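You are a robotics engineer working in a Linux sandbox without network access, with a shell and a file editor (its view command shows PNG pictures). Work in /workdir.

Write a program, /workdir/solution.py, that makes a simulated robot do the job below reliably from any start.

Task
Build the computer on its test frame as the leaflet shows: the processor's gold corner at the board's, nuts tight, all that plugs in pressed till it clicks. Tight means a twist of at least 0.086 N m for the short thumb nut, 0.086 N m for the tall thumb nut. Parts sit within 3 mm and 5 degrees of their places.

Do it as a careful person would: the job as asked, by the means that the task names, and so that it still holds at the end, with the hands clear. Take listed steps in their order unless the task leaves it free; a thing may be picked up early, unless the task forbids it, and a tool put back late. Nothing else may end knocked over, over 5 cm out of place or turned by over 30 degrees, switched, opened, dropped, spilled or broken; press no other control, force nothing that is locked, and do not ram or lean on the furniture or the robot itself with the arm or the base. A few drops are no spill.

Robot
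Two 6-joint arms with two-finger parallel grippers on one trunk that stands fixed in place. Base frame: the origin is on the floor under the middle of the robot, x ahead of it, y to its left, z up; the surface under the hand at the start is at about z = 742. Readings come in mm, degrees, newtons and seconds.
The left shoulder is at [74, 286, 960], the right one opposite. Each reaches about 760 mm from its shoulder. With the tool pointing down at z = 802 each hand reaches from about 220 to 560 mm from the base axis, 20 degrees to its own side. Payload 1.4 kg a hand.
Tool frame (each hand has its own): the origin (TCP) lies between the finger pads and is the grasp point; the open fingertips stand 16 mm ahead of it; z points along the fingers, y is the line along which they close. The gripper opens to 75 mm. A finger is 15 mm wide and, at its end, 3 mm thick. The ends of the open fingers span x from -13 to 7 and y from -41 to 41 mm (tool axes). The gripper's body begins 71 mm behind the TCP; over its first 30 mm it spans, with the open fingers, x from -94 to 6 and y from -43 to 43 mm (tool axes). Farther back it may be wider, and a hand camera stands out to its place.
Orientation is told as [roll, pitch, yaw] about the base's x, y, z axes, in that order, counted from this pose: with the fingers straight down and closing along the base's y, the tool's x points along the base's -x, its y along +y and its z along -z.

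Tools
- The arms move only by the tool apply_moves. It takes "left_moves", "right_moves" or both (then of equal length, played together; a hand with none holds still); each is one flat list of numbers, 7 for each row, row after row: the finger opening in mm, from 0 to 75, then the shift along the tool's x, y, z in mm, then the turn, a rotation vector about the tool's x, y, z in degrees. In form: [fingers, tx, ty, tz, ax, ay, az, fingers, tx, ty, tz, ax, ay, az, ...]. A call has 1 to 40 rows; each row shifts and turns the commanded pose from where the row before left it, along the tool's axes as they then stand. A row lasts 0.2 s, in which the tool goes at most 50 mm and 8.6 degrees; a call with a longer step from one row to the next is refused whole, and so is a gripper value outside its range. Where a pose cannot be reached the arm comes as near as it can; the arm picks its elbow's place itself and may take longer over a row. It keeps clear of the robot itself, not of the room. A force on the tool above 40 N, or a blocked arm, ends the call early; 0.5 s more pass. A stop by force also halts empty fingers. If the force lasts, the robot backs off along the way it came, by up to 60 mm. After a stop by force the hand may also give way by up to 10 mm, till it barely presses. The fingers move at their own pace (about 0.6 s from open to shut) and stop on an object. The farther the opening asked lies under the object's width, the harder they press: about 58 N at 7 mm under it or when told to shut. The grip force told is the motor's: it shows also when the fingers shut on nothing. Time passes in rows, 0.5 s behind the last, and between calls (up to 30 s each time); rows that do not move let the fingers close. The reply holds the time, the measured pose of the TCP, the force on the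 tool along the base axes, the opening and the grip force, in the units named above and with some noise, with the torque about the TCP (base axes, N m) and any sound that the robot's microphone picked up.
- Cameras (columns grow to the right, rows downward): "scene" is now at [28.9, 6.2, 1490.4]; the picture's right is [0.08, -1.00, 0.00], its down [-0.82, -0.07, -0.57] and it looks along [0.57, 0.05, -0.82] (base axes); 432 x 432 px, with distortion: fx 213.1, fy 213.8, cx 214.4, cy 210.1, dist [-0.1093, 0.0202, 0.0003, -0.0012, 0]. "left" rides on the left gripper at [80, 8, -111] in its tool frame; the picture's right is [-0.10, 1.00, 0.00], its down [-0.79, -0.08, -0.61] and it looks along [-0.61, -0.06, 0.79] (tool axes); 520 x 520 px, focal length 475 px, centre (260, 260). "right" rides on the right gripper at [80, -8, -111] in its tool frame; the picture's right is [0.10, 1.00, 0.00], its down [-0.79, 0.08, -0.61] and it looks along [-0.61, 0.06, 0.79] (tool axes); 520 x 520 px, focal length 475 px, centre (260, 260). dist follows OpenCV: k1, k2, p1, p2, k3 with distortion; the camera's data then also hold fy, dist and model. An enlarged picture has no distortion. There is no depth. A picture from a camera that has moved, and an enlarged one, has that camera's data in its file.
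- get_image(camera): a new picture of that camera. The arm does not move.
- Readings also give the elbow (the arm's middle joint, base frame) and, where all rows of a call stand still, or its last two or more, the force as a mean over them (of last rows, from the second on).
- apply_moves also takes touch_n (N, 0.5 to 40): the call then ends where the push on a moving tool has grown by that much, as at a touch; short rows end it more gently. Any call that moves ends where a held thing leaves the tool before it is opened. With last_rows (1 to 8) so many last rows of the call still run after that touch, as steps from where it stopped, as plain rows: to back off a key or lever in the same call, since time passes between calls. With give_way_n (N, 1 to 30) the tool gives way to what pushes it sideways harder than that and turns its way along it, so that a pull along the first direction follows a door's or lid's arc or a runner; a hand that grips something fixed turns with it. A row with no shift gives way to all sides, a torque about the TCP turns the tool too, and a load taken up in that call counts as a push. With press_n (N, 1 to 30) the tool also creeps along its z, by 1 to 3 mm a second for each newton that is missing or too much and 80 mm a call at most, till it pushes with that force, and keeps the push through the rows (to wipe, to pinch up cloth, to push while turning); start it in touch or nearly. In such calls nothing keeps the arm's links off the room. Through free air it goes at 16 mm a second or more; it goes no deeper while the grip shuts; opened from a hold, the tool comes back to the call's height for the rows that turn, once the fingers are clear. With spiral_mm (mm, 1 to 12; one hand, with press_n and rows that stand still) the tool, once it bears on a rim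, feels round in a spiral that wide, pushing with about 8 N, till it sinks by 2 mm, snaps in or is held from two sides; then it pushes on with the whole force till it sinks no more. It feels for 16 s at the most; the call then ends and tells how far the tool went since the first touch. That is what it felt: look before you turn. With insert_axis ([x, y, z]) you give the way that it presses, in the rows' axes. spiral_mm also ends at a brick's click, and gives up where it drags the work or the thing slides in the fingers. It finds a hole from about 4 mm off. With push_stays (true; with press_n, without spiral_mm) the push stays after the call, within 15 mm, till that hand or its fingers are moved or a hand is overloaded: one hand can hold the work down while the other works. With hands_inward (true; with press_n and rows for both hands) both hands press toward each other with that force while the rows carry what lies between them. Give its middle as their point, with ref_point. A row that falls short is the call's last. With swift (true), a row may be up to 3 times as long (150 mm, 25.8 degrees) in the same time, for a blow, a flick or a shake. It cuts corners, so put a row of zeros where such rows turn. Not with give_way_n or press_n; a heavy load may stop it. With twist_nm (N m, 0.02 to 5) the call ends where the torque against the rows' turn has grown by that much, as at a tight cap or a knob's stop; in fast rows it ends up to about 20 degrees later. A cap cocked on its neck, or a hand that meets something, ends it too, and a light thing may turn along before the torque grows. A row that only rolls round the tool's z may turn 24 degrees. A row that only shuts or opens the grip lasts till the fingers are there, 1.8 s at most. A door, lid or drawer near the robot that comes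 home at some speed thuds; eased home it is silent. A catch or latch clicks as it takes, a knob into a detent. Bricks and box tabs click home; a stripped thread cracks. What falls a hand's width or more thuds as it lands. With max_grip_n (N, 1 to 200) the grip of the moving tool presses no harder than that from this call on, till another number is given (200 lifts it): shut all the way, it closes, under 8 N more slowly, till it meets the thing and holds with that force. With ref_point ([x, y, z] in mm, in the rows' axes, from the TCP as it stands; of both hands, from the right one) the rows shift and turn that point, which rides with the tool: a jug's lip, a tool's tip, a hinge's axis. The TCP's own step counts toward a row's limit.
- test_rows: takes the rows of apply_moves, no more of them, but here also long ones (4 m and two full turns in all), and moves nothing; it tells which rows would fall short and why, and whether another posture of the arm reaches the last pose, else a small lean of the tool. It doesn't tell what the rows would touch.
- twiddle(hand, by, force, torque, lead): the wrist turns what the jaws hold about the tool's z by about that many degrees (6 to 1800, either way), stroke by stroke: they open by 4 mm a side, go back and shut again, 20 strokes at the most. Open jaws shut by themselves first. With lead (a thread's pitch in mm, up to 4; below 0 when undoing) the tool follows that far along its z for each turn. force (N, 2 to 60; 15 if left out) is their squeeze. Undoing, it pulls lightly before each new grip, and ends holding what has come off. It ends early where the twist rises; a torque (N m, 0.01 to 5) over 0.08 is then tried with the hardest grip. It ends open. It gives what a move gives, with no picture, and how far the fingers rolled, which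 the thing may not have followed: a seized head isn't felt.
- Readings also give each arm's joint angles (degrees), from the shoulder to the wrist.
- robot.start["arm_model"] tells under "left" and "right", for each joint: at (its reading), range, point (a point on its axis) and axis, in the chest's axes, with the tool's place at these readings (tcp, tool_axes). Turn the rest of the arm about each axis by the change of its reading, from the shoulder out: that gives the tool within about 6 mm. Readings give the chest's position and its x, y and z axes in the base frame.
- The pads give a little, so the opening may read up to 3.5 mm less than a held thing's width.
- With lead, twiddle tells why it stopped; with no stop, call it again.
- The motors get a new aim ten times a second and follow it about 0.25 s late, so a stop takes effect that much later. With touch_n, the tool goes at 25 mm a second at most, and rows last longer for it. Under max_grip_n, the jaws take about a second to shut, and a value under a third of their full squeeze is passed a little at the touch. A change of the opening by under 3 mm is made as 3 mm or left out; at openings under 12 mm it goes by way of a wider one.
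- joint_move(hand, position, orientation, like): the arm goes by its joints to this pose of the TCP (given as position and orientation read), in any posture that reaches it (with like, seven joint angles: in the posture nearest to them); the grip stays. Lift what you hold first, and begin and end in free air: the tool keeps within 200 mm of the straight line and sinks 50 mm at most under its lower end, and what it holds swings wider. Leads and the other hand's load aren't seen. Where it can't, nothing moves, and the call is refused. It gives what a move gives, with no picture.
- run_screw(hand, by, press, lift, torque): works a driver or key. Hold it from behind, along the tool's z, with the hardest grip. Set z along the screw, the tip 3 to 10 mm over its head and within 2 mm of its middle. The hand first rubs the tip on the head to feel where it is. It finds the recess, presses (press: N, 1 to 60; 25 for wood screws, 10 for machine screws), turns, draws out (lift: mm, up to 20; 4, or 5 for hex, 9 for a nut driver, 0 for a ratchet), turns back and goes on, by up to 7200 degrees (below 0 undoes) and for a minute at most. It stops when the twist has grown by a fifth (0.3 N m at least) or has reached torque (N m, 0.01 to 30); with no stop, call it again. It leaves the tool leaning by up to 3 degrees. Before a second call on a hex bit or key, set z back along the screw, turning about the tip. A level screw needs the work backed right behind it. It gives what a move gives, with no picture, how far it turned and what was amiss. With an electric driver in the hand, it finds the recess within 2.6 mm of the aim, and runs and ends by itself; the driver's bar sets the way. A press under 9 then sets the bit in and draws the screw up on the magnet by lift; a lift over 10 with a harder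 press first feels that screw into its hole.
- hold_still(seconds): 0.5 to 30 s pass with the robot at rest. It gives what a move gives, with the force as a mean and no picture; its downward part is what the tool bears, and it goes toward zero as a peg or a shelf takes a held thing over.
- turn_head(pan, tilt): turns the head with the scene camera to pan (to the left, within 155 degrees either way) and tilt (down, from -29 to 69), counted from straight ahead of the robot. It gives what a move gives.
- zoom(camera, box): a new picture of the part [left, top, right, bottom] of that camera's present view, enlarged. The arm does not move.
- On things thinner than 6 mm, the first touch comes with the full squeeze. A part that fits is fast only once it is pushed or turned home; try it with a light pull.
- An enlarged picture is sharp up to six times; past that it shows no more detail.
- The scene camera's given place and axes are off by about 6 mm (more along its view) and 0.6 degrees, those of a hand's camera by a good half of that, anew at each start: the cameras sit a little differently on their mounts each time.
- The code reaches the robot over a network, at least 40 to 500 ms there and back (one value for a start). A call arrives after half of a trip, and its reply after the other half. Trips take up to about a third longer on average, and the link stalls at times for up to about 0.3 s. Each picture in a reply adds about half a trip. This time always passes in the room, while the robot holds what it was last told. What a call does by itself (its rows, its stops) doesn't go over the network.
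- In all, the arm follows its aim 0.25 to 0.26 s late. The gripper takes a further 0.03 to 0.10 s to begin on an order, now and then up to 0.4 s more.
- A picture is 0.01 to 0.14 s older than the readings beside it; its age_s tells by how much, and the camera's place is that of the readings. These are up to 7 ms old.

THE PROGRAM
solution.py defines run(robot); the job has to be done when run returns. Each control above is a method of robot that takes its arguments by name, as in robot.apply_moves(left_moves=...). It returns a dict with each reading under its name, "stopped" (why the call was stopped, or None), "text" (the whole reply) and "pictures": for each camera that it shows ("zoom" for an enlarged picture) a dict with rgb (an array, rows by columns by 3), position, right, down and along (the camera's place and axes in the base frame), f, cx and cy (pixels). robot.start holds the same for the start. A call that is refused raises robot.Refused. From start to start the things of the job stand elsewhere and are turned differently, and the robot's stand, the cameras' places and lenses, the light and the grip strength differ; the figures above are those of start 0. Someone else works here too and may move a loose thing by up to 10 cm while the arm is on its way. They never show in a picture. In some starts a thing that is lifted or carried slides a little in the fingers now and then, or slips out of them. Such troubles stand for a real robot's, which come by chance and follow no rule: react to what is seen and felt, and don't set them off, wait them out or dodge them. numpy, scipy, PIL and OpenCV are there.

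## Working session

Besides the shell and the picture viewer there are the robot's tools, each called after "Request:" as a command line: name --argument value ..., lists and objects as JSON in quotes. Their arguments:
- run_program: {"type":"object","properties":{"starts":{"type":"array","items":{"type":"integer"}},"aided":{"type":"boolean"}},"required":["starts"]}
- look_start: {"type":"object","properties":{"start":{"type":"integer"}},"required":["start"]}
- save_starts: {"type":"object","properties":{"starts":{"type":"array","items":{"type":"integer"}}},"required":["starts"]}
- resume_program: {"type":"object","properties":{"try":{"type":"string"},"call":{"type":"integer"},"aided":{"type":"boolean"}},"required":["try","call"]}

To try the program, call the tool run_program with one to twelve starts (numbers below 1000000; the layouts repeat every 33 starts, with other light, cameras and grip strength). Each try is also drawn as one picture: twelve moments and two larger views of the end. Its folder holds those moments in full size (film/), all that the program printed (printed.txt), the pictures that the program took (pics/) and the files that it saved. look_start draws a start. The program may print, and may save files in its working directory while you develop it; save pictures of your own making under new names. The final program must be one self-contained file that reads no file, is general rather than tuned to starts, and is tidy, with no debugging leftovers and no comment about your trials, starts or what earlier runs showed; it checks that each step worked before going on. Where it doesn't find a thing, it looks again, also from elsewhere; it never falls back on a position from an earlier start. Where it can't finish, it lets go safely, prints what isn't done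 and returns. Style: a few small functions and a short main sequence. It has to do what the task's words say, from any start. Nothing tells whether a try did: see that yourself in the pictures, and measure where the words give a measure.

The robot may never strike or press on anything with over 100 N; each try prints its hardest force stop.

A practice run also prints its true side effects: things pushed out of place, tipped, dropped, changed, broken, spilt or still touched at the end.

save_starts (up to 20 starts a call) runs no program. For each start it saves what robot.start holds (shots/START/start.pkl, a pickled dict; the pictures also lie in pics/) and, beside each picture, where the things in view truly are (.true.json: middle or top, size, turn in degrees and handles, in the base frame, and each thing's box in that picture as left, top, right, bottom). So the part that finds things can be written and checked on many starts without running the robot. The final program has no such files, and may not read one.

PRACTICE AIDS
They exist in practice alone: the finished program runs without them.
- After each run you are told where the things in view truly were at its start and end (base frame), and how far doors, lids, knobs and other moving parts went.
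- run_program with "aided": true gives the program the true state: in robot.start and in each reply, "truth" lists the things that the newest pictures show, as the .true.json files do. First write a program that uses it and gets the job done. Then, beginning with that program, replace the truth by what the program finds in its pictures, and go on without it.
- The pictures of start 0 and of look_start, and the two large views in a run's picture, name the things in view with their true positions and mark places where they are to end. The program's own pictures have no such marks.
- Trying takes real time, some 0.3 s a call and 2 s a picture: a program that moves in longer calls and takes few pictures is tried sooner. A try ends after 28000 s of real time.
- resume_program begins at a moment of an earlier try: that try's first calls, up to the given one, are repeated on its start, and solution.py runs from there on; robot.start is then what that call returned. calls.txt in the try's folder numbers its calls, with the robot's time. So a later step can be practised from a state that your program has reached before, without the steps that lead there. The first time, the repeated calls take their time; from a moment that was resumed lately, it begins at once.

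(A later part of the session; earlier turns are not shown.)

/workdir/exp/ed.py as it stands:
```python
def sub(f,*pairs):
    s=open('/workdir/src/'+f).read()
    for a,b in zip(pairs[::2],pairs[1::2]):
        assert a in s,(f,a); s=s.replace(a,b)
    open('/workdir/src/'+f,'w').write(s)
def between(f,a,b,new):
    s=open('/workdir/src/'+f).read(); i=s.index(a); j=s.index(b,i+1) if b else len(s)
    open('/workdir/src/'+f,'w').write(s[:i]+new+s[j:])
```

```bash
cd /workdir; ls; wc -l src/*.py; cat /tmp/e.py
```

```text
exp
mont.py
pics
runs
shots
solution.py
src
start0
   125 src/10_geom.py
    78 src/20_models.py
    86 src/25_parts.py
   204 src/30_vision.py
    56 src/40_kin.py
   230 src/50_world.py
   181 src/55_search.py
    85 src/57_room.py
   153 src/60_arm.py
   163 src/65_bench.py
    79 src/70_find.py
   334 src/75_plan.py
   327 src/80_skills.py
   159 src/85_fit.py
    73 src/90_main.py
  2333 total
exec(open('/workdir/exp/ed.py').read())
sub('25_parts',
"rod(0, 0, 12, 0, 16, BLACK) + rod(0, 0, 9, 16, 16.1, (115, 115, 115))","rod(0, 0, 12, 0, 15.9, BLACK) + rod(0, 0, 9.35, 15.9, 16.1, (115, 115, 115))",
"[((0, y, 27.5), X, 6) for y in (0, -45, 45)]","[((0, y, z), X, 6) for y, z in ((0, 19), (0, 27.5), (-45, 27.5), (45, 27.5))]",
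"1, [((-6.35, y, 56), X, 14.5) for y in (0, -40, 40)] + [((-6.35, y, 38.5), Z, 60) for y in (-53, 53)]\n                + [",
"1, [((-6.35, y, z), X, 14.5) for y in (0, -40, 40) for z in (38, 56)] + [((-6.35, y, 38.5), Z, 60) for y in (-53, 53)]\n                + [",
"[((0, y, 66), X, 40) for y in (0, -45, 45)], [UP], 14.3, False, weight=5.8)","[((0, y, z), X, 40) for y in (0, -45, 45) for z in (46, 66)], [UP], 14.3, False, weight=5.8)",
"SUPPLY = Kind('power supply', box(0, 0, 40, 149.4, 0, 81, DARK), 2, ","SUPPLY = Kind('power supply', box(0, 0, 40, 149.4, 0, 81, DARK),\n              2, ",
"for z in (86, 50)]","for z in (86, 65, 50)]",
"for z in (95, 65, 35)]","for z in (95, 70, 35)]")
sub('75_plan',
"""                found.append((pose, width, 10 / len(touch) + 100 / len(touch) ** 2 + abs(bite) / 40 + 2 * tight
""","""                top = kind.points[:, 2].max()
                shallow = max(touch[:, 2].min() - max(top / 2, top - 35), 0) * (kind.size > 100 and axis is not Z)
                found.append((pose, width, 10 / len(touch) + 100 / len(touch) ** 2 + abs(bite) / 40 + 2 * tight + shallow / 10
""")
sub('60_arm',
"""        height = poses[:, 2, 3] + np.maximum(20 - heights.headroom(poses, self.dots(), 18), 10 - heights.wrist_room(self, poses)).clip(0)
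""","""        room = min(20 + self.load.kind.size / 6, 42) if self.load else 20
        height = poses[:, 2, 3] + np.maximum(room - heights.headroom(poses, self.dots(), 18), 10 - heights.wrist_room(self, poses)).clip(0)
""")
sub('80_skills',
"""            if not bench.examine([taker, giver], part) and back == 45:
                part.stray = True
                raise Trouble(f'the {part.name} is not seen in the hand')
""","""            views = bench.examine([taker, giver], part)
            if not views and back == 45:
                part.stray = True
                raise Trouble(f'the {part.name} is not seen in the hand')
            for view in views:
                bench.world.observe(view.camera.parent.other(), view)
""",
"""    arm = hold.arm
    arm.grip(0)
    if not max(hold.width - 4.5, 1) < arm.gap < hold.width + 1.5:
        part.stray = not part.holder()
        raise Trouble(f'the fingers missed the {part.name}')
    part.hand_to(arm)
""","""    arm, part.stray = hold.arm, not part.holder()
    arm.grip(0, 30 if part.kind is PROCESSOR else 200)
    if not max(hold.width - 4.5, 1) < arm.gap < hold.width + 1.5:
        part.missed.append(part.middle())
        raise Trouble(f'the fingers missed the {part.name}')
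    part.stray = False
    part.hand_to(arm)
""",
"""    arm = hold.arm

    def grasp(height):""","""    arm, low = hold.arm, -1.6 if part.kind is PROCESSOR else -.7

    def grasp(height):""",
"""    arm.glide(grasp(above), grasp(-.7))
    bench.examine([arm], part)
    arm.reach(grasp(-.7), 1.5, 1)
""","""    arm.glide(grasp(above), grasp(low))
    bench.examine([arm], part)
    arm.reach(grasp(low), 1.5, 1)
""","    arm.reach(grasp(-.7), 1.5, 2)\n","    arm.reach(grasp(low), 1.5, 2)\n",
"    if part.solids and bench.attempt % 3 < 2 and inspect(bench, part):\n","    if part.solids and inspect(bench, part):\n")
sub('65_bench',"        self.kind, self.stray, self.fitted = kind, True, False\n","        self.kind, self.stray, self.fitted, self.missed = kind, True, False, []\n")
```

```bash
cd /workdir; cat exp/ed.py; sed -i -E "s/sub\('([0-9]{2}_[a-z]+)'/sub('\1.py'/" /tmp/e.py && python /tmp/e.py; echo rc $?; cat src/70_find.py src/90_main.py
```

```text
def sub(f,*pairs):
    s=open('/workdir/src/'+f).read()
    for a,b in zip(pairs[::2],pairs[1::2]):
        assert a in s,(f,a); s=s.replace(a,b)
    open('/workdir/src/'+f,'w').write(s)
def between(f,a,b,new):
    s=open('/workdir/src/'+f).read(); i=s.index(a); j=s.index(b,i+1) if b else len(s)
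    open('/workdir/src/'+f,'w').write(s[:i]+new+s[j:])
rc 0


# ---------------------------------------------------------------- finding the things

def survey(bench):
    """With the arms aside, finds the mat, the trays, the frame and every part whose place is not known."""
    for arm in bench.arms:
        arm.park()
    view = bench.overview()
    if not bench.table.solids:
        bench.table.solids, bench.table.local = TABLE, find_mat(view)
    x, y = bench.table.place()[:2]
    for thing, solids, turns, places in (
            (bench.trays[0], LEFT_TRAY, range(-110, -69, 4), grid(x + 130, x + 450, y - 280, y, 8, 748)),
            (bench.trays[1], RIGHT_TRAY, range(-110, -69, 4), grid(x + 80, x + 380, y - 760, y - 460, 8, 748)),
            (bench.frame, FRAME, range(0, 360, 6), grid(x + 80, x + 400, y - 580, y - 240, 12, 749.6))):
        if not (thing.solids and any(bench.world.observe(thing, view))):
            place_anew(bench, view, thing, solids, np.array([shift(*p) @ turn(z=a) for p in places for a in turns]))
    bench.table.local = find_mat(view)
    for least, part in itertools.product((.25, .12), bench.parts):
        if not part.solids:
            spot(bench, part, [view], least=least)


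def place_anew(bench, view, thing, solids, poses):
    """Searches a view for a tray or the frame, with the parts on it."""
    riders = [part for part in bench.parts if part.rides_on(thing)]
    whole = solids + sum((placed(inv(thing.pose()) @ part.pose(), part.kind.solids) for part in riders), [])
    merit, pose = seek([Evidence(view, bench.world.bodies([thing, *riders]))], Looks(whole), poses, (9, 9, 3, .2, .2, 3), lambda _: [0], tries=3)
    if merit < .05:
        raise Trouble(f'the {thing.name} is not in sight')
    for part in riders:
        part.solids = part.kind.solids
    thing.solids = solids
    thing.settle(None, shift(*view.on_level(view.project(pose[:3, 3])[0], poses[0, 2, 3])) @ turn(z=yaw_of(pose)), (4, 4, .3, .05, .05, 1))
    bench.world.observe(thing, view)


@functools.cache
def looks_of(kind):
    return Looks(kind.solids, len(kind.turns))


def scatter(kind, places, heights, leans):
    """Poses in which a part may have come to rest at these places, as on a level top or leaning by about one of the leans."""
    random, count = np.random.default_rng(0), len(places)
    lean = random.normal(size=(count, 3)) * random.choice(leans, (count, 1))
    turns = Rotation.from_rotvec(lean, degrees=True) * Rotation.from_rotvec(random.uniform(0, 360, (count, 1)) * Z, degrees=True)
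    poses = np.array([UP, *kind.rests, *kind.rests[1:2]])[random.integers(len(kind.rests[1:2] + kind.rests) + 1, size=count)]
    poses[:, :3, :3] = turns.as_matrix() @ poses[:, :3, :3]
    poses[:, :3, 3] = places - poses[:, :3, :3] @ kind.middle
    for half, margin in zip(np.array_split(poses, 2), (-4, 0)):
        half[:, 2, 3] -= heights.headroom(half, kind.feet, margin)
    return poses


def spot(bench, part, views, near=None, within=0, least=.12):
    """Searches the views for a part, on the whole table or near a point. Tells whether it is found."""
    kind, looks, (x, y, _) = part.kind, looks_of(part.kind), bench.table.place()
    evidence = [Evidence(view, bench.world.bodies([part])) for view in views]
    heights = bench.heights(part, bench.chest, *bench.arms)

    def unlikely(poses):
        sunk, afloat = (sign * heights.headroom(poses, kind.feet, 4 * sign) for sign in (-1, 1))
        level = (poses[:, 2, :3] @ kind.ups.T).max(1)
        beyond = (abs((poses @ np.r_[kind.middle, 1])[:, :2] - (x + MAT_DEPTH / 2, y - MAT_WIDTH / 2)) - (MAT_DEPTH / 2, MAT_WIDTH / 2)).max(1)
        return ((np.maximum(sunk, afloat) - 2).clip(0) / 10) ** 2 + .12 * (1 - level.clip(0) ** 12) + (beyond - 14).clip(0) / 40

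    places = grid(x - 10, x + MAT_DEPTH + 5, y - MAT_WIDTH, y + 18, 2) if near is None else near + grid(-within, within, -within, within, 2)
    places[:, 2] = heights.at(places, -4)
    places = places[places[:, 2] < TABLE_TOP + 30] if near is None else places
    odds = sum(e.suggests(looks, places + min(kind.size / 5, 25) * Z) for e in evidence) ** 2 + 1e-6
    places = np.random.default_rng(0).choice(places, 30000, p=odds / odds.sum())
    poses = scatter(kind, places, heights, (0, 0, 0, 10) if near is None else (0, 8, 20, 40))
    merit, pose = seek(evidence, looks, poses, (*[kind.size / 25 + 1] * 3, 9, 9, 9), unlikely, [part.pose()] * bool(part.solids))
    if merit > least:
        part.put(views[-1].camera, inv(views[-1].pose) @ pose, (1.5, 1.5, 1.5, 3, 3, 3), stray=True)
        part.hand_to(None)
    return merit > least


# ---------------------------------------------------------------- the job

TRIES = 8


def mount(bench, part, parent, seat):
    """One step of the leaflet."""
    if not part.fitted:
        fit_part(bench, part, parent, seat)
    part.settle(parent, seat, (.5, .5, .2, .05, .05, .25))
    if part.kind in NUTS:
        tighten(bench, part, parent, seat)


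def recover(bench):
    """After some trouble, gets both hands clear, with what they still hold, and looks over the table."""
    for arm in bench.arms:
        if not arm.load:
            arm.release()
    for arm in bench.arms:
        if arm.place()[2] < 900 or arm.adrift:
            arm.lift(40)
    if bench.attempt % 3 == 0 or not any(arm.load for arm in bench.arms):
        survey(bench)
    calibrate(bench, [arm for arm in bench.arms if not arm.load and (arm.misses or bench.attempt % 3 == 0)])
    for arm in bench.arms:
        if arm.load and arm.load.stray:
            arm.load.stray = False
            put_aside(bench, arm.load)


def persist(action, bench, *arguments):
    """Does something, and tries again after any trouble."""
    for bench.attempt in range(TRIES):
        try:
            if bench.attempt:
                recover(bench)
            return action(bench, *arguments)
        except Exception as trouble:
            note('TROUBLE', trouble if isinstance(trouble, Trouble) else traceback.format_exc()[-600:].replace('\n', ' '))
            if bench.attempt == TRIES - 1:
                raise


def stand_down(bench):
    """Sets down what a hand still holds and takes both hands away."""
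    for arm in bench.arms:
        if arm.load:
            put_aside(bench, arm.load)
    for arm in bench.arms:
        arm.park()


def run(robot):
    bench, steps = Bench(robot), list(STEPS)
    try:
        bench.face_table()
        persist(survey, bench)
        persist(calibrate, bench, bench.arms)
        persist(bring_frame_near, bench)
        while steps:
            kind, on_board, seat = steps[0]
            part = next(part for part in bench.parts if part.kind is kind and not part.fitted)
            persist(mount, bench, part, bench.board if on_board else bench.frame, seat)
            steps.pop(0)
    except Exception as trouble:
        print(f'Stopped: {trouble}. Not fitted:', ', '.join(kind.name for kind, _, _ in steps))
            recover(bench)
        persist(stand_down, bench)
```

```bash
cd /workdir; cat src/80_skills.py
```

```text
# ---------------------------------------------------------------- looking closely

def outlooks(arm, points, heights, distances, pitches):
    """Tool poses in which the arm's camera faces some points: the poses, their costs, the camera's offsets and the lines of sight."""
    targets = [shift(*-apply(shift(80, 0, -111) @ turn(y=-27), distance * Z)) for distance in distances]
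    poses = np.array([shift(*points.mean(0)) @ turn(z=yaw) @ turn(x=sway) @ turn(y=pitch) @ OVER @ target
                      for yaw in range(0, 360, 15) for sway in (-30, 0, 30) for pitch in pitches for target in targets])
    cost = reach_cost(arm, shift(z=-20) @ poses, heights, [75])
    cost += np.random.default_rng(arm.bench.attempt).random(len(cost)) * min(arm.bench.attempt, 3)
    poses, cost = poses[np.isfinite(cost)], cost[np.isfinite(cost)]
    eyes = (poses @ arm.camera.local)[:, :3, 3]
    lines, blocked = heights.sight(points, eyes)
    return poses, cost + 4 * blocked, eyes - points.mean(0), lines


def viewpoints(bench, arms, point, count, distance):
    """One of the arms and tool poses from which its camera sees a point, from well different sides."""
    heights, found = bench.heights(*bench.arms), []
    for arm in arms:
        poses, cost, eyes, _ = outlooks(arm, (point + 4 * Z)[None], heights, (distance, distance + 65), (-40, -20, 0, 20))
        if len(poses):
            cost, total, chosen = cost + norm(eyes, axis=1) / 60 + 3 * (.7 - unit(eyes)[:, 2]).clip(0), 0, []
            for _ in range(count):
                total, chosen = total + cost.min(), chosen + [poses[cost.argmin()]]
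                cost = cost + 12 * (unit(eyes) @ unit(eyes[cost.argmin()]) - .4).clip(0)
            found.append((total, arm, chosen))
    return min(found, key=lambda f: f[0], default=(0, None, []))[1:]


def look_from(arm, pose):
    arm.opening = 75
    arm.travel(pose)
    return arm.bench.look(arm)


def calibrate(bench, arms):
    """Has each of these hands look at the frame and at its tray, to learn anew where it truly is."""
    for arm in arms:
        arm.other().park()
        arm.forget()
        arm.misses, tray = 0, bench.trays[bench.arms.index(arm)]
        for thing, count in ((bench.frame, 2), (tray, 1)):
            for pose in viewpoints(bench, [arm], apply(thing.pose(), thing.solids[0].points.mean(0)), count, 380)[1]:
                look_from(arm, pose)


def post_watcher(bench, part, pose):
    """Sends the free hand to where it sees a held part at this pose from the side. Gives the arms that can then see it."""
    arm, other, tool, points = part.holder(), part.holder().other(), pose @ inv(part.local), apply(pose, part.kind.dots)
    points = points[np.argsort(points[:, 2])[np.linspace(0, len(points) // 2, 10).astype(int)]]
    poses, cost, eyes, lines = outlooks(other, points, bench.heights(part, *bench.arms), (300, 380, 465), (-45, -30, -15, 0))
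    hidden = np.any([distance_to(solids, apply(inv(at), lines)) < 2 for solids, at in gripper(tool, arm.gap)], (0, 3))
    cost += (4 * hidden.mean(1) + norm(eyes, axis=1) / 200 - 1.5 * (unit(eyes) @ tool[:3, 1]) ** 2
             + 3 * (unit(eyes) @ unit((tool @ arm.camera.local)[:3, 3] - points.mean(0))) ** 2)
    order = np.argsort(cost)
    for k in order[apart((arm.shoulder, tool), (other.shoulder, poses[order])) > 200][:40]:
        way = np.array([other.pose_at(joints) for joints in other.route(poses[k])[::-3]])
        if apart((arm.shoulder, tool), (other.shoulder, way)).min() > 200 and clearance(tool[None], 75, way, 75, 7).min() > 45:
            note('  watcher', cost[k], eyes[k])
            look_from(other, poses[k])
            return other, arm
    note('  watcher', 99., 0)
    return arm,


def inspect(bench, part):
    """Looks at a stray part from two sides and finds anew how it lies, there or nearby. Tells whether it is found."""
    for _ in range(3):
        middle, size, wide, close = part.middle(), part.kind.size, [], []
        arm, poses = viewpoints(bench, bench.arms, middle, 2, max(190, 1.65 * size + 60))
        for pose in poses:
            arm.other().park()
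            wide.append(look_from(arm, pose))
            close.append(bench.picture(arm, middle + (size / 2 + 18) * np.r_[np.eye(3), -np.eye(3)]))
        if close and spot(bench, part, close, middle, 18 + size / 6):
            part.turn_round(close, 0)
            if False not in bench.world.observe(part, close[-1]):
                part.stray = False
                return True
        if not (wide and spot(bench, part, wide, middle, 115)):
            break
    return False


def find(bench, part):
    """Makes sure where a stray part is: about where it was, else wherever the head or a hand sees it."""
    last, (x, y, z) = part.middle(), bench.table.place()
    if part.solids and inspect(bench, part):
        return
    part.solids = None
    survey(bench)
    if part.solids and inspect(bench, part):
        return
    for point in sorted(grid(x + 60, x + MAT_DEPTH, y - MAT_WIDTH + 70, y, 170, z), key=lambda point: norm(point - last)):
        arm, poses = viewpoints(bench, bench.arms, point, 1, 330)
        for pose in poses:
            arm.other().park()
            part.solids = None
            if spot(bench, part, [look_from(arm, pose)], point, 115) and inspect(bench, part):
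                return
    part.solids = None
    raise Trouble(f'the {part.name} is not in sight')


# ---------------------------------------------------------------- taking parts, passing them on and setting them down

def close_on(bench, part, hold):
    """Shuts the fingers on a part, which from then on moves with the hand."""
    arm, part.stray = hold.arm, not part.holder()
    arm.grip(0, 30 if part.kind is PROCESSOR else 200)
    if not max(hold.width - 4.5, 1) < arm.gap < hold.width + 1.5:
        part.missed.append(part.middle())
        raise Trouble(f'the fingers missed the {part.name}')
    part.stray = False
    part.hand_to(arm)
    part.loosen((.3, 2, .3, 3, 1, 3), arm.pose(), arm.place())
    bench.world.impose(part, arm, arm.pose() @ inv(hold.tool), (50, .15, 50, .4, 50, .4), arm.pose() @ shift(z=8))
    arm.load = part


def take(bench, part, hold):
    """Picks a part up."""
    arm, low = hold.arm, -1.6 if part.kind is PROCESSOR else -.7

    def grasp(height):
        tool = part.pose() @ hold.tool
        return shift(*height * (Z - tool[2, 1] * tool[:3, 1])) @ tool

    arm.other().park()
    arm.opening = opening_for(hold.width)
    tips = np.concatenate(hand_dots(arm.opening)[:2])
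    out = way_out(apply(grasp(0), tips))
    above = 3 - bench.heights(bench.chest, *bench.arms).headroom(np.array([grasp(0), out @ grasp(0)]), tips, 6).min().clip(max=0)
    arm.travel(out @ grasp(above + 25))
    bench.look(arm)
    view = bench.picture(arm, apply(part.pose(), part.kind.points))
    if False in bench.world.observe(part, view) or part.turn_round([view]):
        part.stray = True
        raise Trouble(f'the {part.name} is not as it was')
    arm.glide(out @ grasp(above))
    bench.examine([arm], part)
    arm.reach(out @ grasp(above), 2.5)
    arm.glide(grasp(above), grasp(low))
    bench.examine([arm], part)
    arm.reach(grasp(low), 1.5, 1)
    if step_to(grasp(0), arm.pose())[2] > 3:
        part.stray = True
        raise Trouble(f'the fingers do not get down beside the {part.name}')
    arm.reach(grasp(low), 1.5, 2)
    if bench.heights(part, bench.chest, *bench.arms).headroom(grasp(0)[None], tips, 0)[0] < 2:
        arm.land([arm.pose()], 1.5, arm.tip())
    note('  grasp off', step_to(grasp(0), arm.pose()))
    close_on(bench, part, hold)
    arm.lift(45)


def pass_on(bench, part, hold, meeting):
    """Passes a part from the hand that holds it to the other."""
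    giver, taker = part.holder(), hold.arm
    taker.park()
    giver.travel(meeting @ inv(part.local))
    bench.examine([giver], part)
    taker.opening = opening_for(hold.width)
    taker.travel(part.pose() @ hold.tool @ shift(z=-100))
    try:
        for back in (45, 22, 0):
            taker.glide(part.pose() @ hold.tool @ shift(z=-back))
            views = bench.examine([taker, giver], part)
            if not views and back == 45:
                part.stray = True
                raise Trouble(f'the {part.name} is not seen in the hand')
            for view in views:
                bench.world.observe(view.camera.parent.other(), view)
        taker.reach(part.pose() @ hold.tool, 1.5)
        note('  pass off', step_to(part.pose() @ hold.tool, taker.pose()))
        close_on(bench, part, hold)
    finally:
        free = giver if taker.load else taker
        free.release()
        free.glide(free.pose() @ shift(z=-100))
        free.park()


def fetch(bench, part, way):
    if not part.holder():
        take(bench, part, way.holds[0])
    if way.meeting is not None:
        pass_on(bench, part, way.holds[1], way.meeting)


def let_go(bench, part, parent):
    """Opens the hand without a push on the part, which stays on the parent, and draws the hand up."""
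    arm = part.holder()
    part.hand_to(parent)
    part.loosen((.7, .7, .7, 1.5, 1.5, 1.5))
    arm.load = None
    arm.push(arm.pose(), -Z, part.place())
    arm.release()
    arm.lift(50)


def set_down(bench, part, pose):
    arm, sunk = part.holder(), -bench.heights(part, bench.chest, *bench.arms).headroom(pose[None], part.kind.feet, -2)[0]
    arm.other().park()
    arm.travel(shift(z=25 + max(sunk, 0)) @ pose @ inv(part.local))
    bench.look(arm)
    bench.examine([arm], part)
    arm.glide(shift(z=6) @ pose @ inv(part.local))
    arm.land([shift(z=-1) @ pose @ inv(part.local)], 2, part.middle())
    part.stray = True
    let_go(bench, part, None)


def put_aside(bench, part, kept_free=()):
    """Takes a part to a free place, not under any of these poses of the frame."""
    note('aside', part.name)
    if part.stray:
        find(bench, part)
    part.level()
    way = Planner(bench, part).to_rest(kept_free)
    fetch(bench, part, way)
    set_down(bench, part, way.goal)


def shove(bench, part):
    """Pushes or drags a part with shut fingertips to a freer place."""
    arm, pose, move, force, end = shove_for(bench, part)
    tool, arm.opening = inv(part.pose()) @ pose, 40
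    arm.other().park()
    arm.travel(shift(z=45) @ pose)
    bench.look(arm)
    bench.examine([arm], part)
    arm.grip(0)
    start, part.stray = part.pose() @ tool, True
    arm.reach(shift(z=part.middle()[2] - apply(start, TIP * Z)[2] + 20) @ start, 2)
    arm.land([start], force, arm.tip())
    for share in np.linspace(0, 1, int(norm(move) / 15) + 2)[1:]:
        goal = shift(*share * move) @ start
        if not arm.push(goal, (1 + force / 2) * unit(move) - force * Z, arm.tip()) or norm(step_to(arm.pose(), goal)[:2]) > 25:
            break
    part.put(None, about(part.place(), share * step_to(part.pose(), end)) @ part.pose(), (3,) * 6, stray=True)
    arm.push(arm.pose(), 0 * Z, arm.tip())
    arm.lift(45)
    arm.release()


def make_room(bench, part):
    """Takes away the loose neighbour that most keeps the hands from a part or, if that does not help, shoves the part."""
    def cost(other):
        planner = Planner(bench, part, without=other)
        return planner.least(planner.start)

    if part.holder():
        return put_aside(bench, part)
    near = [other for other in bench.parts if other.solids and not other.fitted and 0 < norm(other.middle() - part.middle()) < 250]
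    other = min(near, key=lambda other: cost(other) + other.kind.weight / 4, default=None)
    if cost(other) < cost(None) - .3 and bench.attempt % 3 < 2:
        return put_aside(bench, other, [shift(*part.place())])
    shove(bench, part)


def bring(bench, part, parent, seat):
    """Gets a part into a hand that can take it to its seat. Gives the seat, turned as suits that hand."""
    for fair in (10, 15, 25, 50):
        if part.stray:
            find(bench, part)
        part.level()
        goal = parent.pose() @ seat
        way = Planner(bench, part, goal).to_seat(fair)
        if not np.isfinite(way.cost):
            make_room(bench, part)
            continue
        note('way', [(h.arm.side, h.width, h.tool[:3, 3], round(180 - tilt_of(part.pose() @ h.tool))) for h in way.holds], way.cost, way.goal[:3, 3])
        fetch(bench, part, way)
        if norm(way.goal[:3, 3] - goal[:3, 3]) < 1:
            return seat @ inv(goal) @ way.goal
        set_down(bench, part, way.goal)
    raise Trouble(f'the {part.name} does not come to hand')


# ---------------------------------------------------------------- drawing the frame within reach

def draw_frame(bench, move):
    """Draws the frame over the mat with both hands, pulling the harder the more it lags."""
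    frame, pair = bench.frame, handles(bench, move)
    note('handles', move, [(h.width, h.tool[:3, 3], round(180 - tilt_of(h.tool))) for h in pair])
    bench.arms[1].park()
    for arm, tool, width in pair:
        arm.opening = opening_for(width + 2)
        for go, height in ((arm.travel, 45), (arm.glide, 20)):
            go(shift(z=height) @ frame.pose() @ tool)
            bench.look(arm)
        arm.reach(frame.pose() @ tool, 2)
    for arm in bench.arms:
        arm.grip(0)
    if not all(width - 4.5 < arm.gap < width + 2 for arm, _, width in pair):
        raise Trouble('the fingers missed the frame')
    starts, before, pulls = [arm.pose() for arm in bench.arms], np.array([arm.tip() for arm in bench.arms]), [6 * unit(move)] * 2
    for share in np.r_[np.linspace(0, 1, int(norm(move) / 20) + 2)[1:], 1, 1]:
        aims = [arm.joints_at(shift(*share * move) @ start) + arm.bias + lead(arm.side, arm.joints, pull, arm.tip())
                for arm, start, pull in zip(bench.arms, starts, pulls)]
        bench.play({arm: np.linspace(arm.aim, aim, 5)[1:] for arm, aim in zip(bench.arms, aims)})
        after = np.array([arm.tip() for arm in bench.arms])
        lags = (before + share * move - after) * [1, 1, 0]
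        pulls = (pulls + .05 * lags).clip(-13, 13)
        if share == 1 and norm(lags, axis=1).max() < 5:
            break
    note('  lag', *lags, *pulls)
    angle = np.degrees(np.arcsin(np.cross(unit(before[1] - before[0]), unit(after[1] - after[0]))[2]))
    frame.local = about(before.mean(0), np.r_[(after - before).mean(0)[:2], 0, 0, 0, angle]) @ frame.local
    frame.loosen((3, 3, .2, .05, .05, 1.5))
    for arm in bench.arms:
        arm.push(arm.pose(), 0 * Z, arm.tip())
        arm.release()
    for arm in bench.arms:
        arm.lift(60)
        bench.look(arm)


def bring_frame_near(bench):
    """Clears the frame's way and draws it nearer, as long as that helps."""
    for _ in range(3):
        move = best_move(bench)
        if not move.any() or bench.attempt > 3:
            return
        for part in bench.parts:
            if part.holder() or part.solids and not part.parent and swept(bench, part, move[None])[0]:
                put_aside(bench, part, [shift(*share * move) @ bench.frame.pose() for share in (.25, .5, .75, 1)])
        draw_frame(bench, move)
```

```bash
cd /workdir; cat src/85_fit.py src/65_bench.py
```

```text
# ---------------------------------------------------------------- fitting parts

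def offset(part, parent, seat):
    """How far a part is beside its seat, and how far the points of its underside are above their places there."""
    pose = inv(parent.pose()) @ part.pose()
    return (pose - seat)[:2, 3], (apply(pose, part.kind.sole) - apply(seat, part.kind.sole))[:, 2]


def sits(part, parent, seat):
    """Whether a part that does not plug in has gone down over its posts or into its socket; a nut, as far as its thread."""
    beside, above = offset(part, parent, seat)
    if part.kind in NUTS:
        return norm(beside) < 2.5 and above.max() < part.kind.entry - max(.5, norm(beside) - .3)
    return norm(beside) < 2.5 and above.max() < min(part.kind.entry - 1, 3)


def press(bench, part, parent, seat):
    """Presses a held part down; one that plugs in, harder and harder until it clicks or goes astray."""
    arm, clicks, start = part.holder(), bench.clicks, part.place()
    goal = shift(z=-offset(part, parent, seat)[1].mean()) @ arm.pose()
    for force in range(6, 32, 5) if part.kind.clicks else [5]:
        able = arm.push(goal, -force * Z, start)
        note('  pressed', force, part.place() - start, arm.force)
        if bench.clicks > clicks or not able or norm((part.place() - start)[:2]) > 3 + force / 10 + part.kind.entry / 5:
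            break
    if part.kind.clicks and bench.clicks <= clicks:
        arm.push(arm.pose(), -Z, start)
        part.unsettle()


def insert(bench, part, parent, seat):
    """Dips a held part into its seat until it goes in, and presses it home. Gives the arms that watch."""
    arm, entry, clicks, grasp = part.holder(), part.kind.entry, bench.clicks, part.local
    aside, rim, astray = np.zeros(2), 0, False

    def tool(height):
        return parent.pose() @ shift(*aside, entry + height) @ seat @ inv(part.local)

    def watch():
        seen = bench.clicks > clicks or bench.examine(watchers, part, parent, seat)
        note('  off', step_to(seat, inv(parent.pose()) @ part.pose()))
        return seen

    def home():
        return bench.clicks > clicks if part.kind.clicks else sits(part, parent, seat)

    arm.other().park()
    arm.travel(tool(20))
    bench.look(arm)
    watchers = post_watcher(bench, part, tool(4) @ part.local)
    if not watch() and len(watchers) > 1:
        part.stray = True
        raise Trouble(f'the {part.name} is not seen in the hand')
    for attempt in range(9):
        if norm(turn_of(inv(grasp) @ part.local)) > 15:
            raise Trouble(f'the {part.name} has turned in the fingers')
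        if astray:
            arm.lift(14 + max(entry - offset(part, parent, seat)[1].min(), 0))
        if astray or attempt % 3 == 0:
            arm.glide(tool(5 + rim))
            watch()
            arm.reach(tool(3 + rim), 2.5)
        arm.land([tool(3 + rim)] * 2 + [tool(-1.5)], 3, part.place())
        note('  pecked', step_to(seat, inv(parent.pose()) @ part.pose()), aside)
        part.loosen((.2, .1, .3, .2, .7, .2), arm.pose(), arm.place())
        parent.loosen((.2, .2, 0, 0, 0, .05))
        watch()
        beside, above = offset(part, parent, seat)
        rim, astray = np.clip(above.mean() - entry, 0, 6), norm(beside) > (4 if above.min() < entry - 1 else 7)
        if not home() and part.kind not in NUTS and norm(beside) < 3.5 and above.mean() < entry + (.7 + attempt if norm(beside) < 1.3 else -1.5):
            press(bench, part, parent, seat)
            watch()
            beside, above = offset(part, parent, seat)
            astray = norm(beside) > 4
            if part.kind.clicks and not home() and not astray and above.max() < entry - 2 and off_centre(arm.pose(), part.pose()) > 25:
                let_go(bench, part, parent)
                raise Trouble(f'the {part.name} has to be pressed nearer to its middle')
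        if home():
            return watchers
        spiral = apply(turn(z=137.5 * (attempt + 9 * bench.attempt)), (.3 + .1 * attempt) * X)[:2]
        aside = (aside - .45 * beside.clip(-4, 4) + spiral).clip(-2.5, 2.5)
    raise Trouble(f'the {part.name} did not go into its seat')


def fit_part(bench, part, parent, seat):
    """Puts a part on its seat and makes sure that it is there."""
    if part.stray:
        find(bench, part)
    if part.kind.clicks or part.holder() or not sits(part, parent, seat):
        seat = bring(bench, part, parent, seat)
        watchers = insert(bench, part, parent, seat)
        part.fitted, clicks = part.kind.clicks, bench.clicks
        let_go(bench, part, parent)
        if part.kind.clicks:
            part.fitted = bench.clicks >= clicks
        else:
            views = bench.examine(watchers, part, parent, seat)
            note('  seated', step_to(seat, part.local))
            part.fitted = bool(views) and sits(part, parent, seat) and not part.turn_round(views)
        if not part.fitted:
            part.stray = True
            raise Trouble(f'the {part.name} does not sit')
    part.fitted = True


def strokes_for(bench, part, pose):
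    """An arm, its opening and its tool's poses, against the nut's seat, through the best stroke that turns the nut clockwise."""
    heights, head, found = bench.heights(part, *bench.arms), shift(z=part.kind.points[:, 2].max() - 2.5), []
    for arm, pitch, opening in itertools.product(bench.arms, (-14, 0, -25, -32), (30, 24)):
        tools = np.array([head @ turn(z=-a) @ turn(y=pitch) @ OVER @ shift(z=4 - TIP) for a in np.arange(0, 360, 7.2)])
        cost = reach_cost(arm, pose @ tools, heights, [opening]) + abs(pitch + 14) / 50 + (30 - opening) / 10
        for count, first in itertools.product(range(7, 32, 2), range(len(tools))):
            chosen = (first + np.arange(count)) % len(tools)
            found.append((cost[chosen].max() + 60 / count, arm, opening, tools[chosen]))
    cost, *best = min(found, key=lambda f: f[0])
    note('  tighten', cost, best[0].side, best[1], len(best[2]), 180 - tilt_of(best[2][0]))
    if not np.isfinite(cost):
        raise Trouble(f'no hand can turn the {part.name}')
    return best


def stroke(part, arm, opening, poses, test):
    """Turns a nut through one stroke and goes back. With test, tells whether it resisted a twist above the one asked for."""
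    def turn_through(way, **options):
        return arm.follow(arm.led(way) + lead(arm.side, way, -2 * Z, part.place()), **options)

    arm.reach(poses[0], 2)
    arm.grip(0, 45)
    if not 12 < arm.gap < 18:
        part.fitted, part.stray = False, True
        raise Trouble(f'the fingers missed the {part.name}')
    way = arm.joints_at(poses)
    resisted = test and bool(turn_through(way[1:4], expected='torque grew', twist_nm=.1)['stopped'])
    way = way[:9:2] if resisted else way[::2]
    turn_through(way[1 + test:], swift=True)
    note('  stroke', test, resisted, step_to(arm.pose_at(way[-1]), arm.pose()), arm.gap)
    arm.opening = opening
    arm.move(way[::-1], [arm.aim], swift=True, max_grip_n=200)
    return resisted


def tighten(bench, part, parent, seat):
    """Turns a nut down on its post until it is so tight that the fingers slip on it and it twice resists the test."""
    arm, opening, tools = strokes_for(bench, part, parent.pose() @ seat)
    arm.other().park()
    arm.opening, resisted = opening, 0
    for go, height in ((arm.travel, 30), (arm.glide, 16)):
        go(shift(z=height) @ parent.pose() @ seat @ tools[0])
        bench.look(arm)
    for count, turned in enumerate(np.arange(0, 6000, 7.2 * (len(tools) - 1))):
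        if count % 4 == 3:
            bench.look(arm)
        resisted = resisted + 1 if stroke(part, arm, opening, parent.pose() @ seat @ tools, bool(turned > 1700)) else 0
        if resisted == 2:
            return arm.lift(40)
    part.fitted, part.stray = False, True
    raise Trouble(f'the {part.name} does not get tight')


# ---------------------------------------------------------------- the bench: the robot and all that it knows

class Part(Thing):
    """One part of the computer. It has no shape in the world while it is not known where it is."""

    def __init__(self, world, kind):
        super().__init__(world, kind.name, None)
        self.kind, self.stray, self.fitted, self.missed = kind, True, False, []

    def holder(self):
        return self.parent if isinstance(self.parent, Hand) else None

    def put(self, parent, local, doubt, stray=False):
        self.settle(parent, local, doubt)
        self.solids, self.stray = self.kind.solids, stray

    def unsettle(self):
        super().unsettle()
        if not self.holder() and self.kind is not BOARD:
            self.loosen((2, 2, 1.5, 4, 4, 4))

    def middle(self):
        return apply(self.pose(), self.kind.middle)

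    def turn_round(self, views, margin=.22):
        """Corrects the part's pose if its colours show that it is the other way round. Tells whether they do."""
        scene, pose = self.world.bodies([self]), self.pose()
        for twin in self.kind.twins:
            votes = sum((favour(view, scene, self.solids, pose, pose @ twin) for view in views), [])
            note('  twin', len(votes), sum(votes) / (len(votes) + 45))
            if sum(votes) / (len(votes) + 45) > margin:
                self.local, margin = inv(self.base()) @ pose @ twin, sum(votes) / (len(votes) + 45)
        return not np.allclose(pose, self.pose())

    def level(self):
        """Turns a round part that lies about its own axis, so that its y is level."""
        up = self.pose()[2, :3]
        if len(self.kind.turns) > 4 and abs(up[2]) < .9:
            self.local = self.local @ turn(z=np.degrees(np.arctan2(up[1], up[0])))


class Bench:
    def __init__(self, robot):
        self.robot, self.world, self.clicks, self.attempt = robot, World(), 0, 0
        self.arms = [Arm(self, side) for side in SIDE]
        self.head, self.table, self.frame, *self.trays = (
            Thing(self.world, name, None) for name in ('head', 'table', 'frame', 'left tray', 'right tray'))
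        self.chest, self.parts = Thing(self.world, 'chest', CHEST), []
        for tray, homes in zip(self.trays, (LEFT_HOMES, RIGHT_HOMES)):
            for kind, home in homes:
                self.parts.append(Part(self.world, kind))
                self.parts[-1].settle(tray, home, (1, 1, .3, .1, .1, .5) if kind in (BOARD, PROCESSOR) else (.7, 1, .4, .7, 2.5, 1))
                self.parts[-1].stray = False
        self.parts += [Part(self.world, kind) for kind in STRAYS]
        self.board = self.parts[0]
        self.lenses = {name: {**picture, 'size': len(picture['rgb'])} for name, picture in robot.start['pictures'].items()}

    def call(self, name, **arguments):
        reply = getattr(self.robot, name)(**arguments)
        for arm in self.arms if 'left_position' in reply else ():
            arm.read(reply)
        words = re.findall(r'\w+', reply.get('text', ''))
        self.clicks += ('snap' in words) - ('pop' in words)
        return reply

    def play(self, aims, expected=None, **options):
        """Leads one arm or both through their aims. Raises Trouble if the robot stops early or falls short, unless that is expected."""
        count = max(map(len, aims.values()))
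        aims = {arm: list(way) + [way[-1]] * (count - len(way)) for arm, way in aims.items()}
        for first in range(0, count, 40):
            rows = {arm.side + '_moves': arm.rows(way[first:first + 40]) for arm, way in aims.items()}
            reply = self.call('apply_moves', **rows, **options)
            short = re.search(r'out of reach.*?row (\d+)', reply['text'])
            for arm, way in aims.items():
                arm.aim = way[first:first + (int(short[1]) if short else 40)][-1]
                arm.adrift |= bool(short or reply['stopped'])
                if reply['stopped']:
                    arm.aim, arm.bias, arm.vague = arm.joints, np.zeros(6), 9.
                    arm.adrift = 'now the measured one' not in reply['text']
            self.check_loads()
            if short or reply['stopped']:
                if expected and re.search(expected, reply['text']):
                    break
                raise Trouble(reply['stopped'] or 'a pose was out of reach')
        return reply

    def check_loads(self):
        """Raises Trouble if a part has slipped out of a hand, and then takes it to lie right below."""
        for arm in self.arms:
            if arm.load and arm.gap < .8:
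                part, arm.load = arm.load, None
                fall = self.heights(part, self.chest, *self.arms).headroom(part.pose()[None], part.kind.feet, -2)[0]
                part.put(None, shift(z=-fall) @ part.pose(), (3,) * 6, stray=True)
                raise Trouble(f'the {part.name} has slipped out of the hand')

    def heights(self, *without):
        return Heights(self.world.bodies(without))

    def face_table(self):
        self.call('turn_head', pan=0, tilt=60)
        self.head.settle(None, self.picture().told, (5, 5, 8, .6, .6, .6))

    def picture(self, arm=None, points=None):
        """A view of a hand's camera (the head's if none), enlarged round these points if there are any."""
        name, camera = (arm.side, arm.camera) if arm else ('scene', self.head)
        if points is None:
            view = View(self.call('get_image', camera=name)['pictures'][name], camera)
        else:
            view = View(self.call('zoom', camera=name, box=self.box_round(name, camera, points))['pictures']['zoom'], camera)
        if arm:
            arm.take(view.told @ inv(MOUNT[name]))
        view.pose = camera.pose()
        return view

    def pixels_of(self, name, camera, points):
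        lens, local = self.lenses[name], apply(inv(camera.pose()), points)
        flat, (k1, k2, *_) = local[:, :2] / np.maximum(local[:, 2:], 1), lens.get('dist', (0, 0))
        square = (flat ** 2).sum(1, keepdims=True)
        return [lens['cx'], lens['cy']] + lens['f'] * flat * (1 + k1 * square + k2 * square ** 2), lens['size']

    def box_round(self, name, camera, points):
        pixels, size = self.pixels_of(name, camera, points)
        pixels = pixels.clip(0, size)
        least = size / 2 * max(self.lenses[name]['f'] / norm(points.mean(0) - camera.place()) / 6.5, .18)
        half = min(max(np.ptp(pixels, axis=0).max() / 2 + size / 25, least), size / 2)
        centre = np.clip((pixels.min(0) + pixels.max(0)) / 2, half, size - half)
        return [float(v) for v in np.r_[centre - half, centre + half]]

    def look(self, arm):
        """Learns from the large things in a hand camera's view where the camera is, and where they are. Gives the view."""
        view, hands = self.picture(arm), [body for hand in self.arms for body in hand.bodies()]
        found = [self.world.observe(thing, view)[0] for thing in (self.frame, self.board, *self.trays) if thing.solids
                 and not isinstance(thing.parent, Arm) and len(outline(view, thing.bodies(), hands)[0]) > 150]
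        arm.misses = 0 if any(found) else arm.misses + (False in found)
        if arm.misses == 2:
            raise Trouble(f'the {arm.side} hand has lost its bearings')
        if not arm.load and arm.gap > 14 and arm.checks < 6:
            arm.checks += any(self.world.observe(arm, view))
        return view

    def examine(self, arms, part, parent=None, seat=None):
        """Fits a part to an enlarged picture from each arm, after the parent if that has a seat for it. Gives the views that show the part."""
        points = apply(part.pose(), part.kind.points)
        if parent:
            points = np.r_[points, apply(parent.pose() @ seat, grid(-25, 26, -25, 26, 50))]
        views = [self.picture(arm, points) for arm in arms]
        for arm, view in zip(arms, views):
            if parent and False in self.world.observe(parent, view, whole=self.frame, least=LEAST):
                arm.unsettle()
        return list(itertools.compress(views, self.world.observe(part, *views)))

    def overview(self):
        """A sharp view of the whole table from the head."""
        (low, high), pictures = np.sort(self.pixels_of('scene', self.head, grid(165, 790, -580, 600, 20, TABLE_TOP))[0], 0)[[0, -1]], []
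        size = self.lenses['scene']['size']
        side = max(size / 6, (high[1] - low[1]) / 2 + 4)
        for left in np.linspace(low[0], high[0] - side, int((high[0] - low[0]) / (side - 8)) + 1).clip(0, size - side):
            for top in (low[1], high[1] - side):
                box = [float(v) for v in (left, top, left + side, top + side)]
                pictures.append(self.call('zoom', camera='scene', box=box)['pictures']['zoom'])
        return mosaic(pictures, self.head)
```

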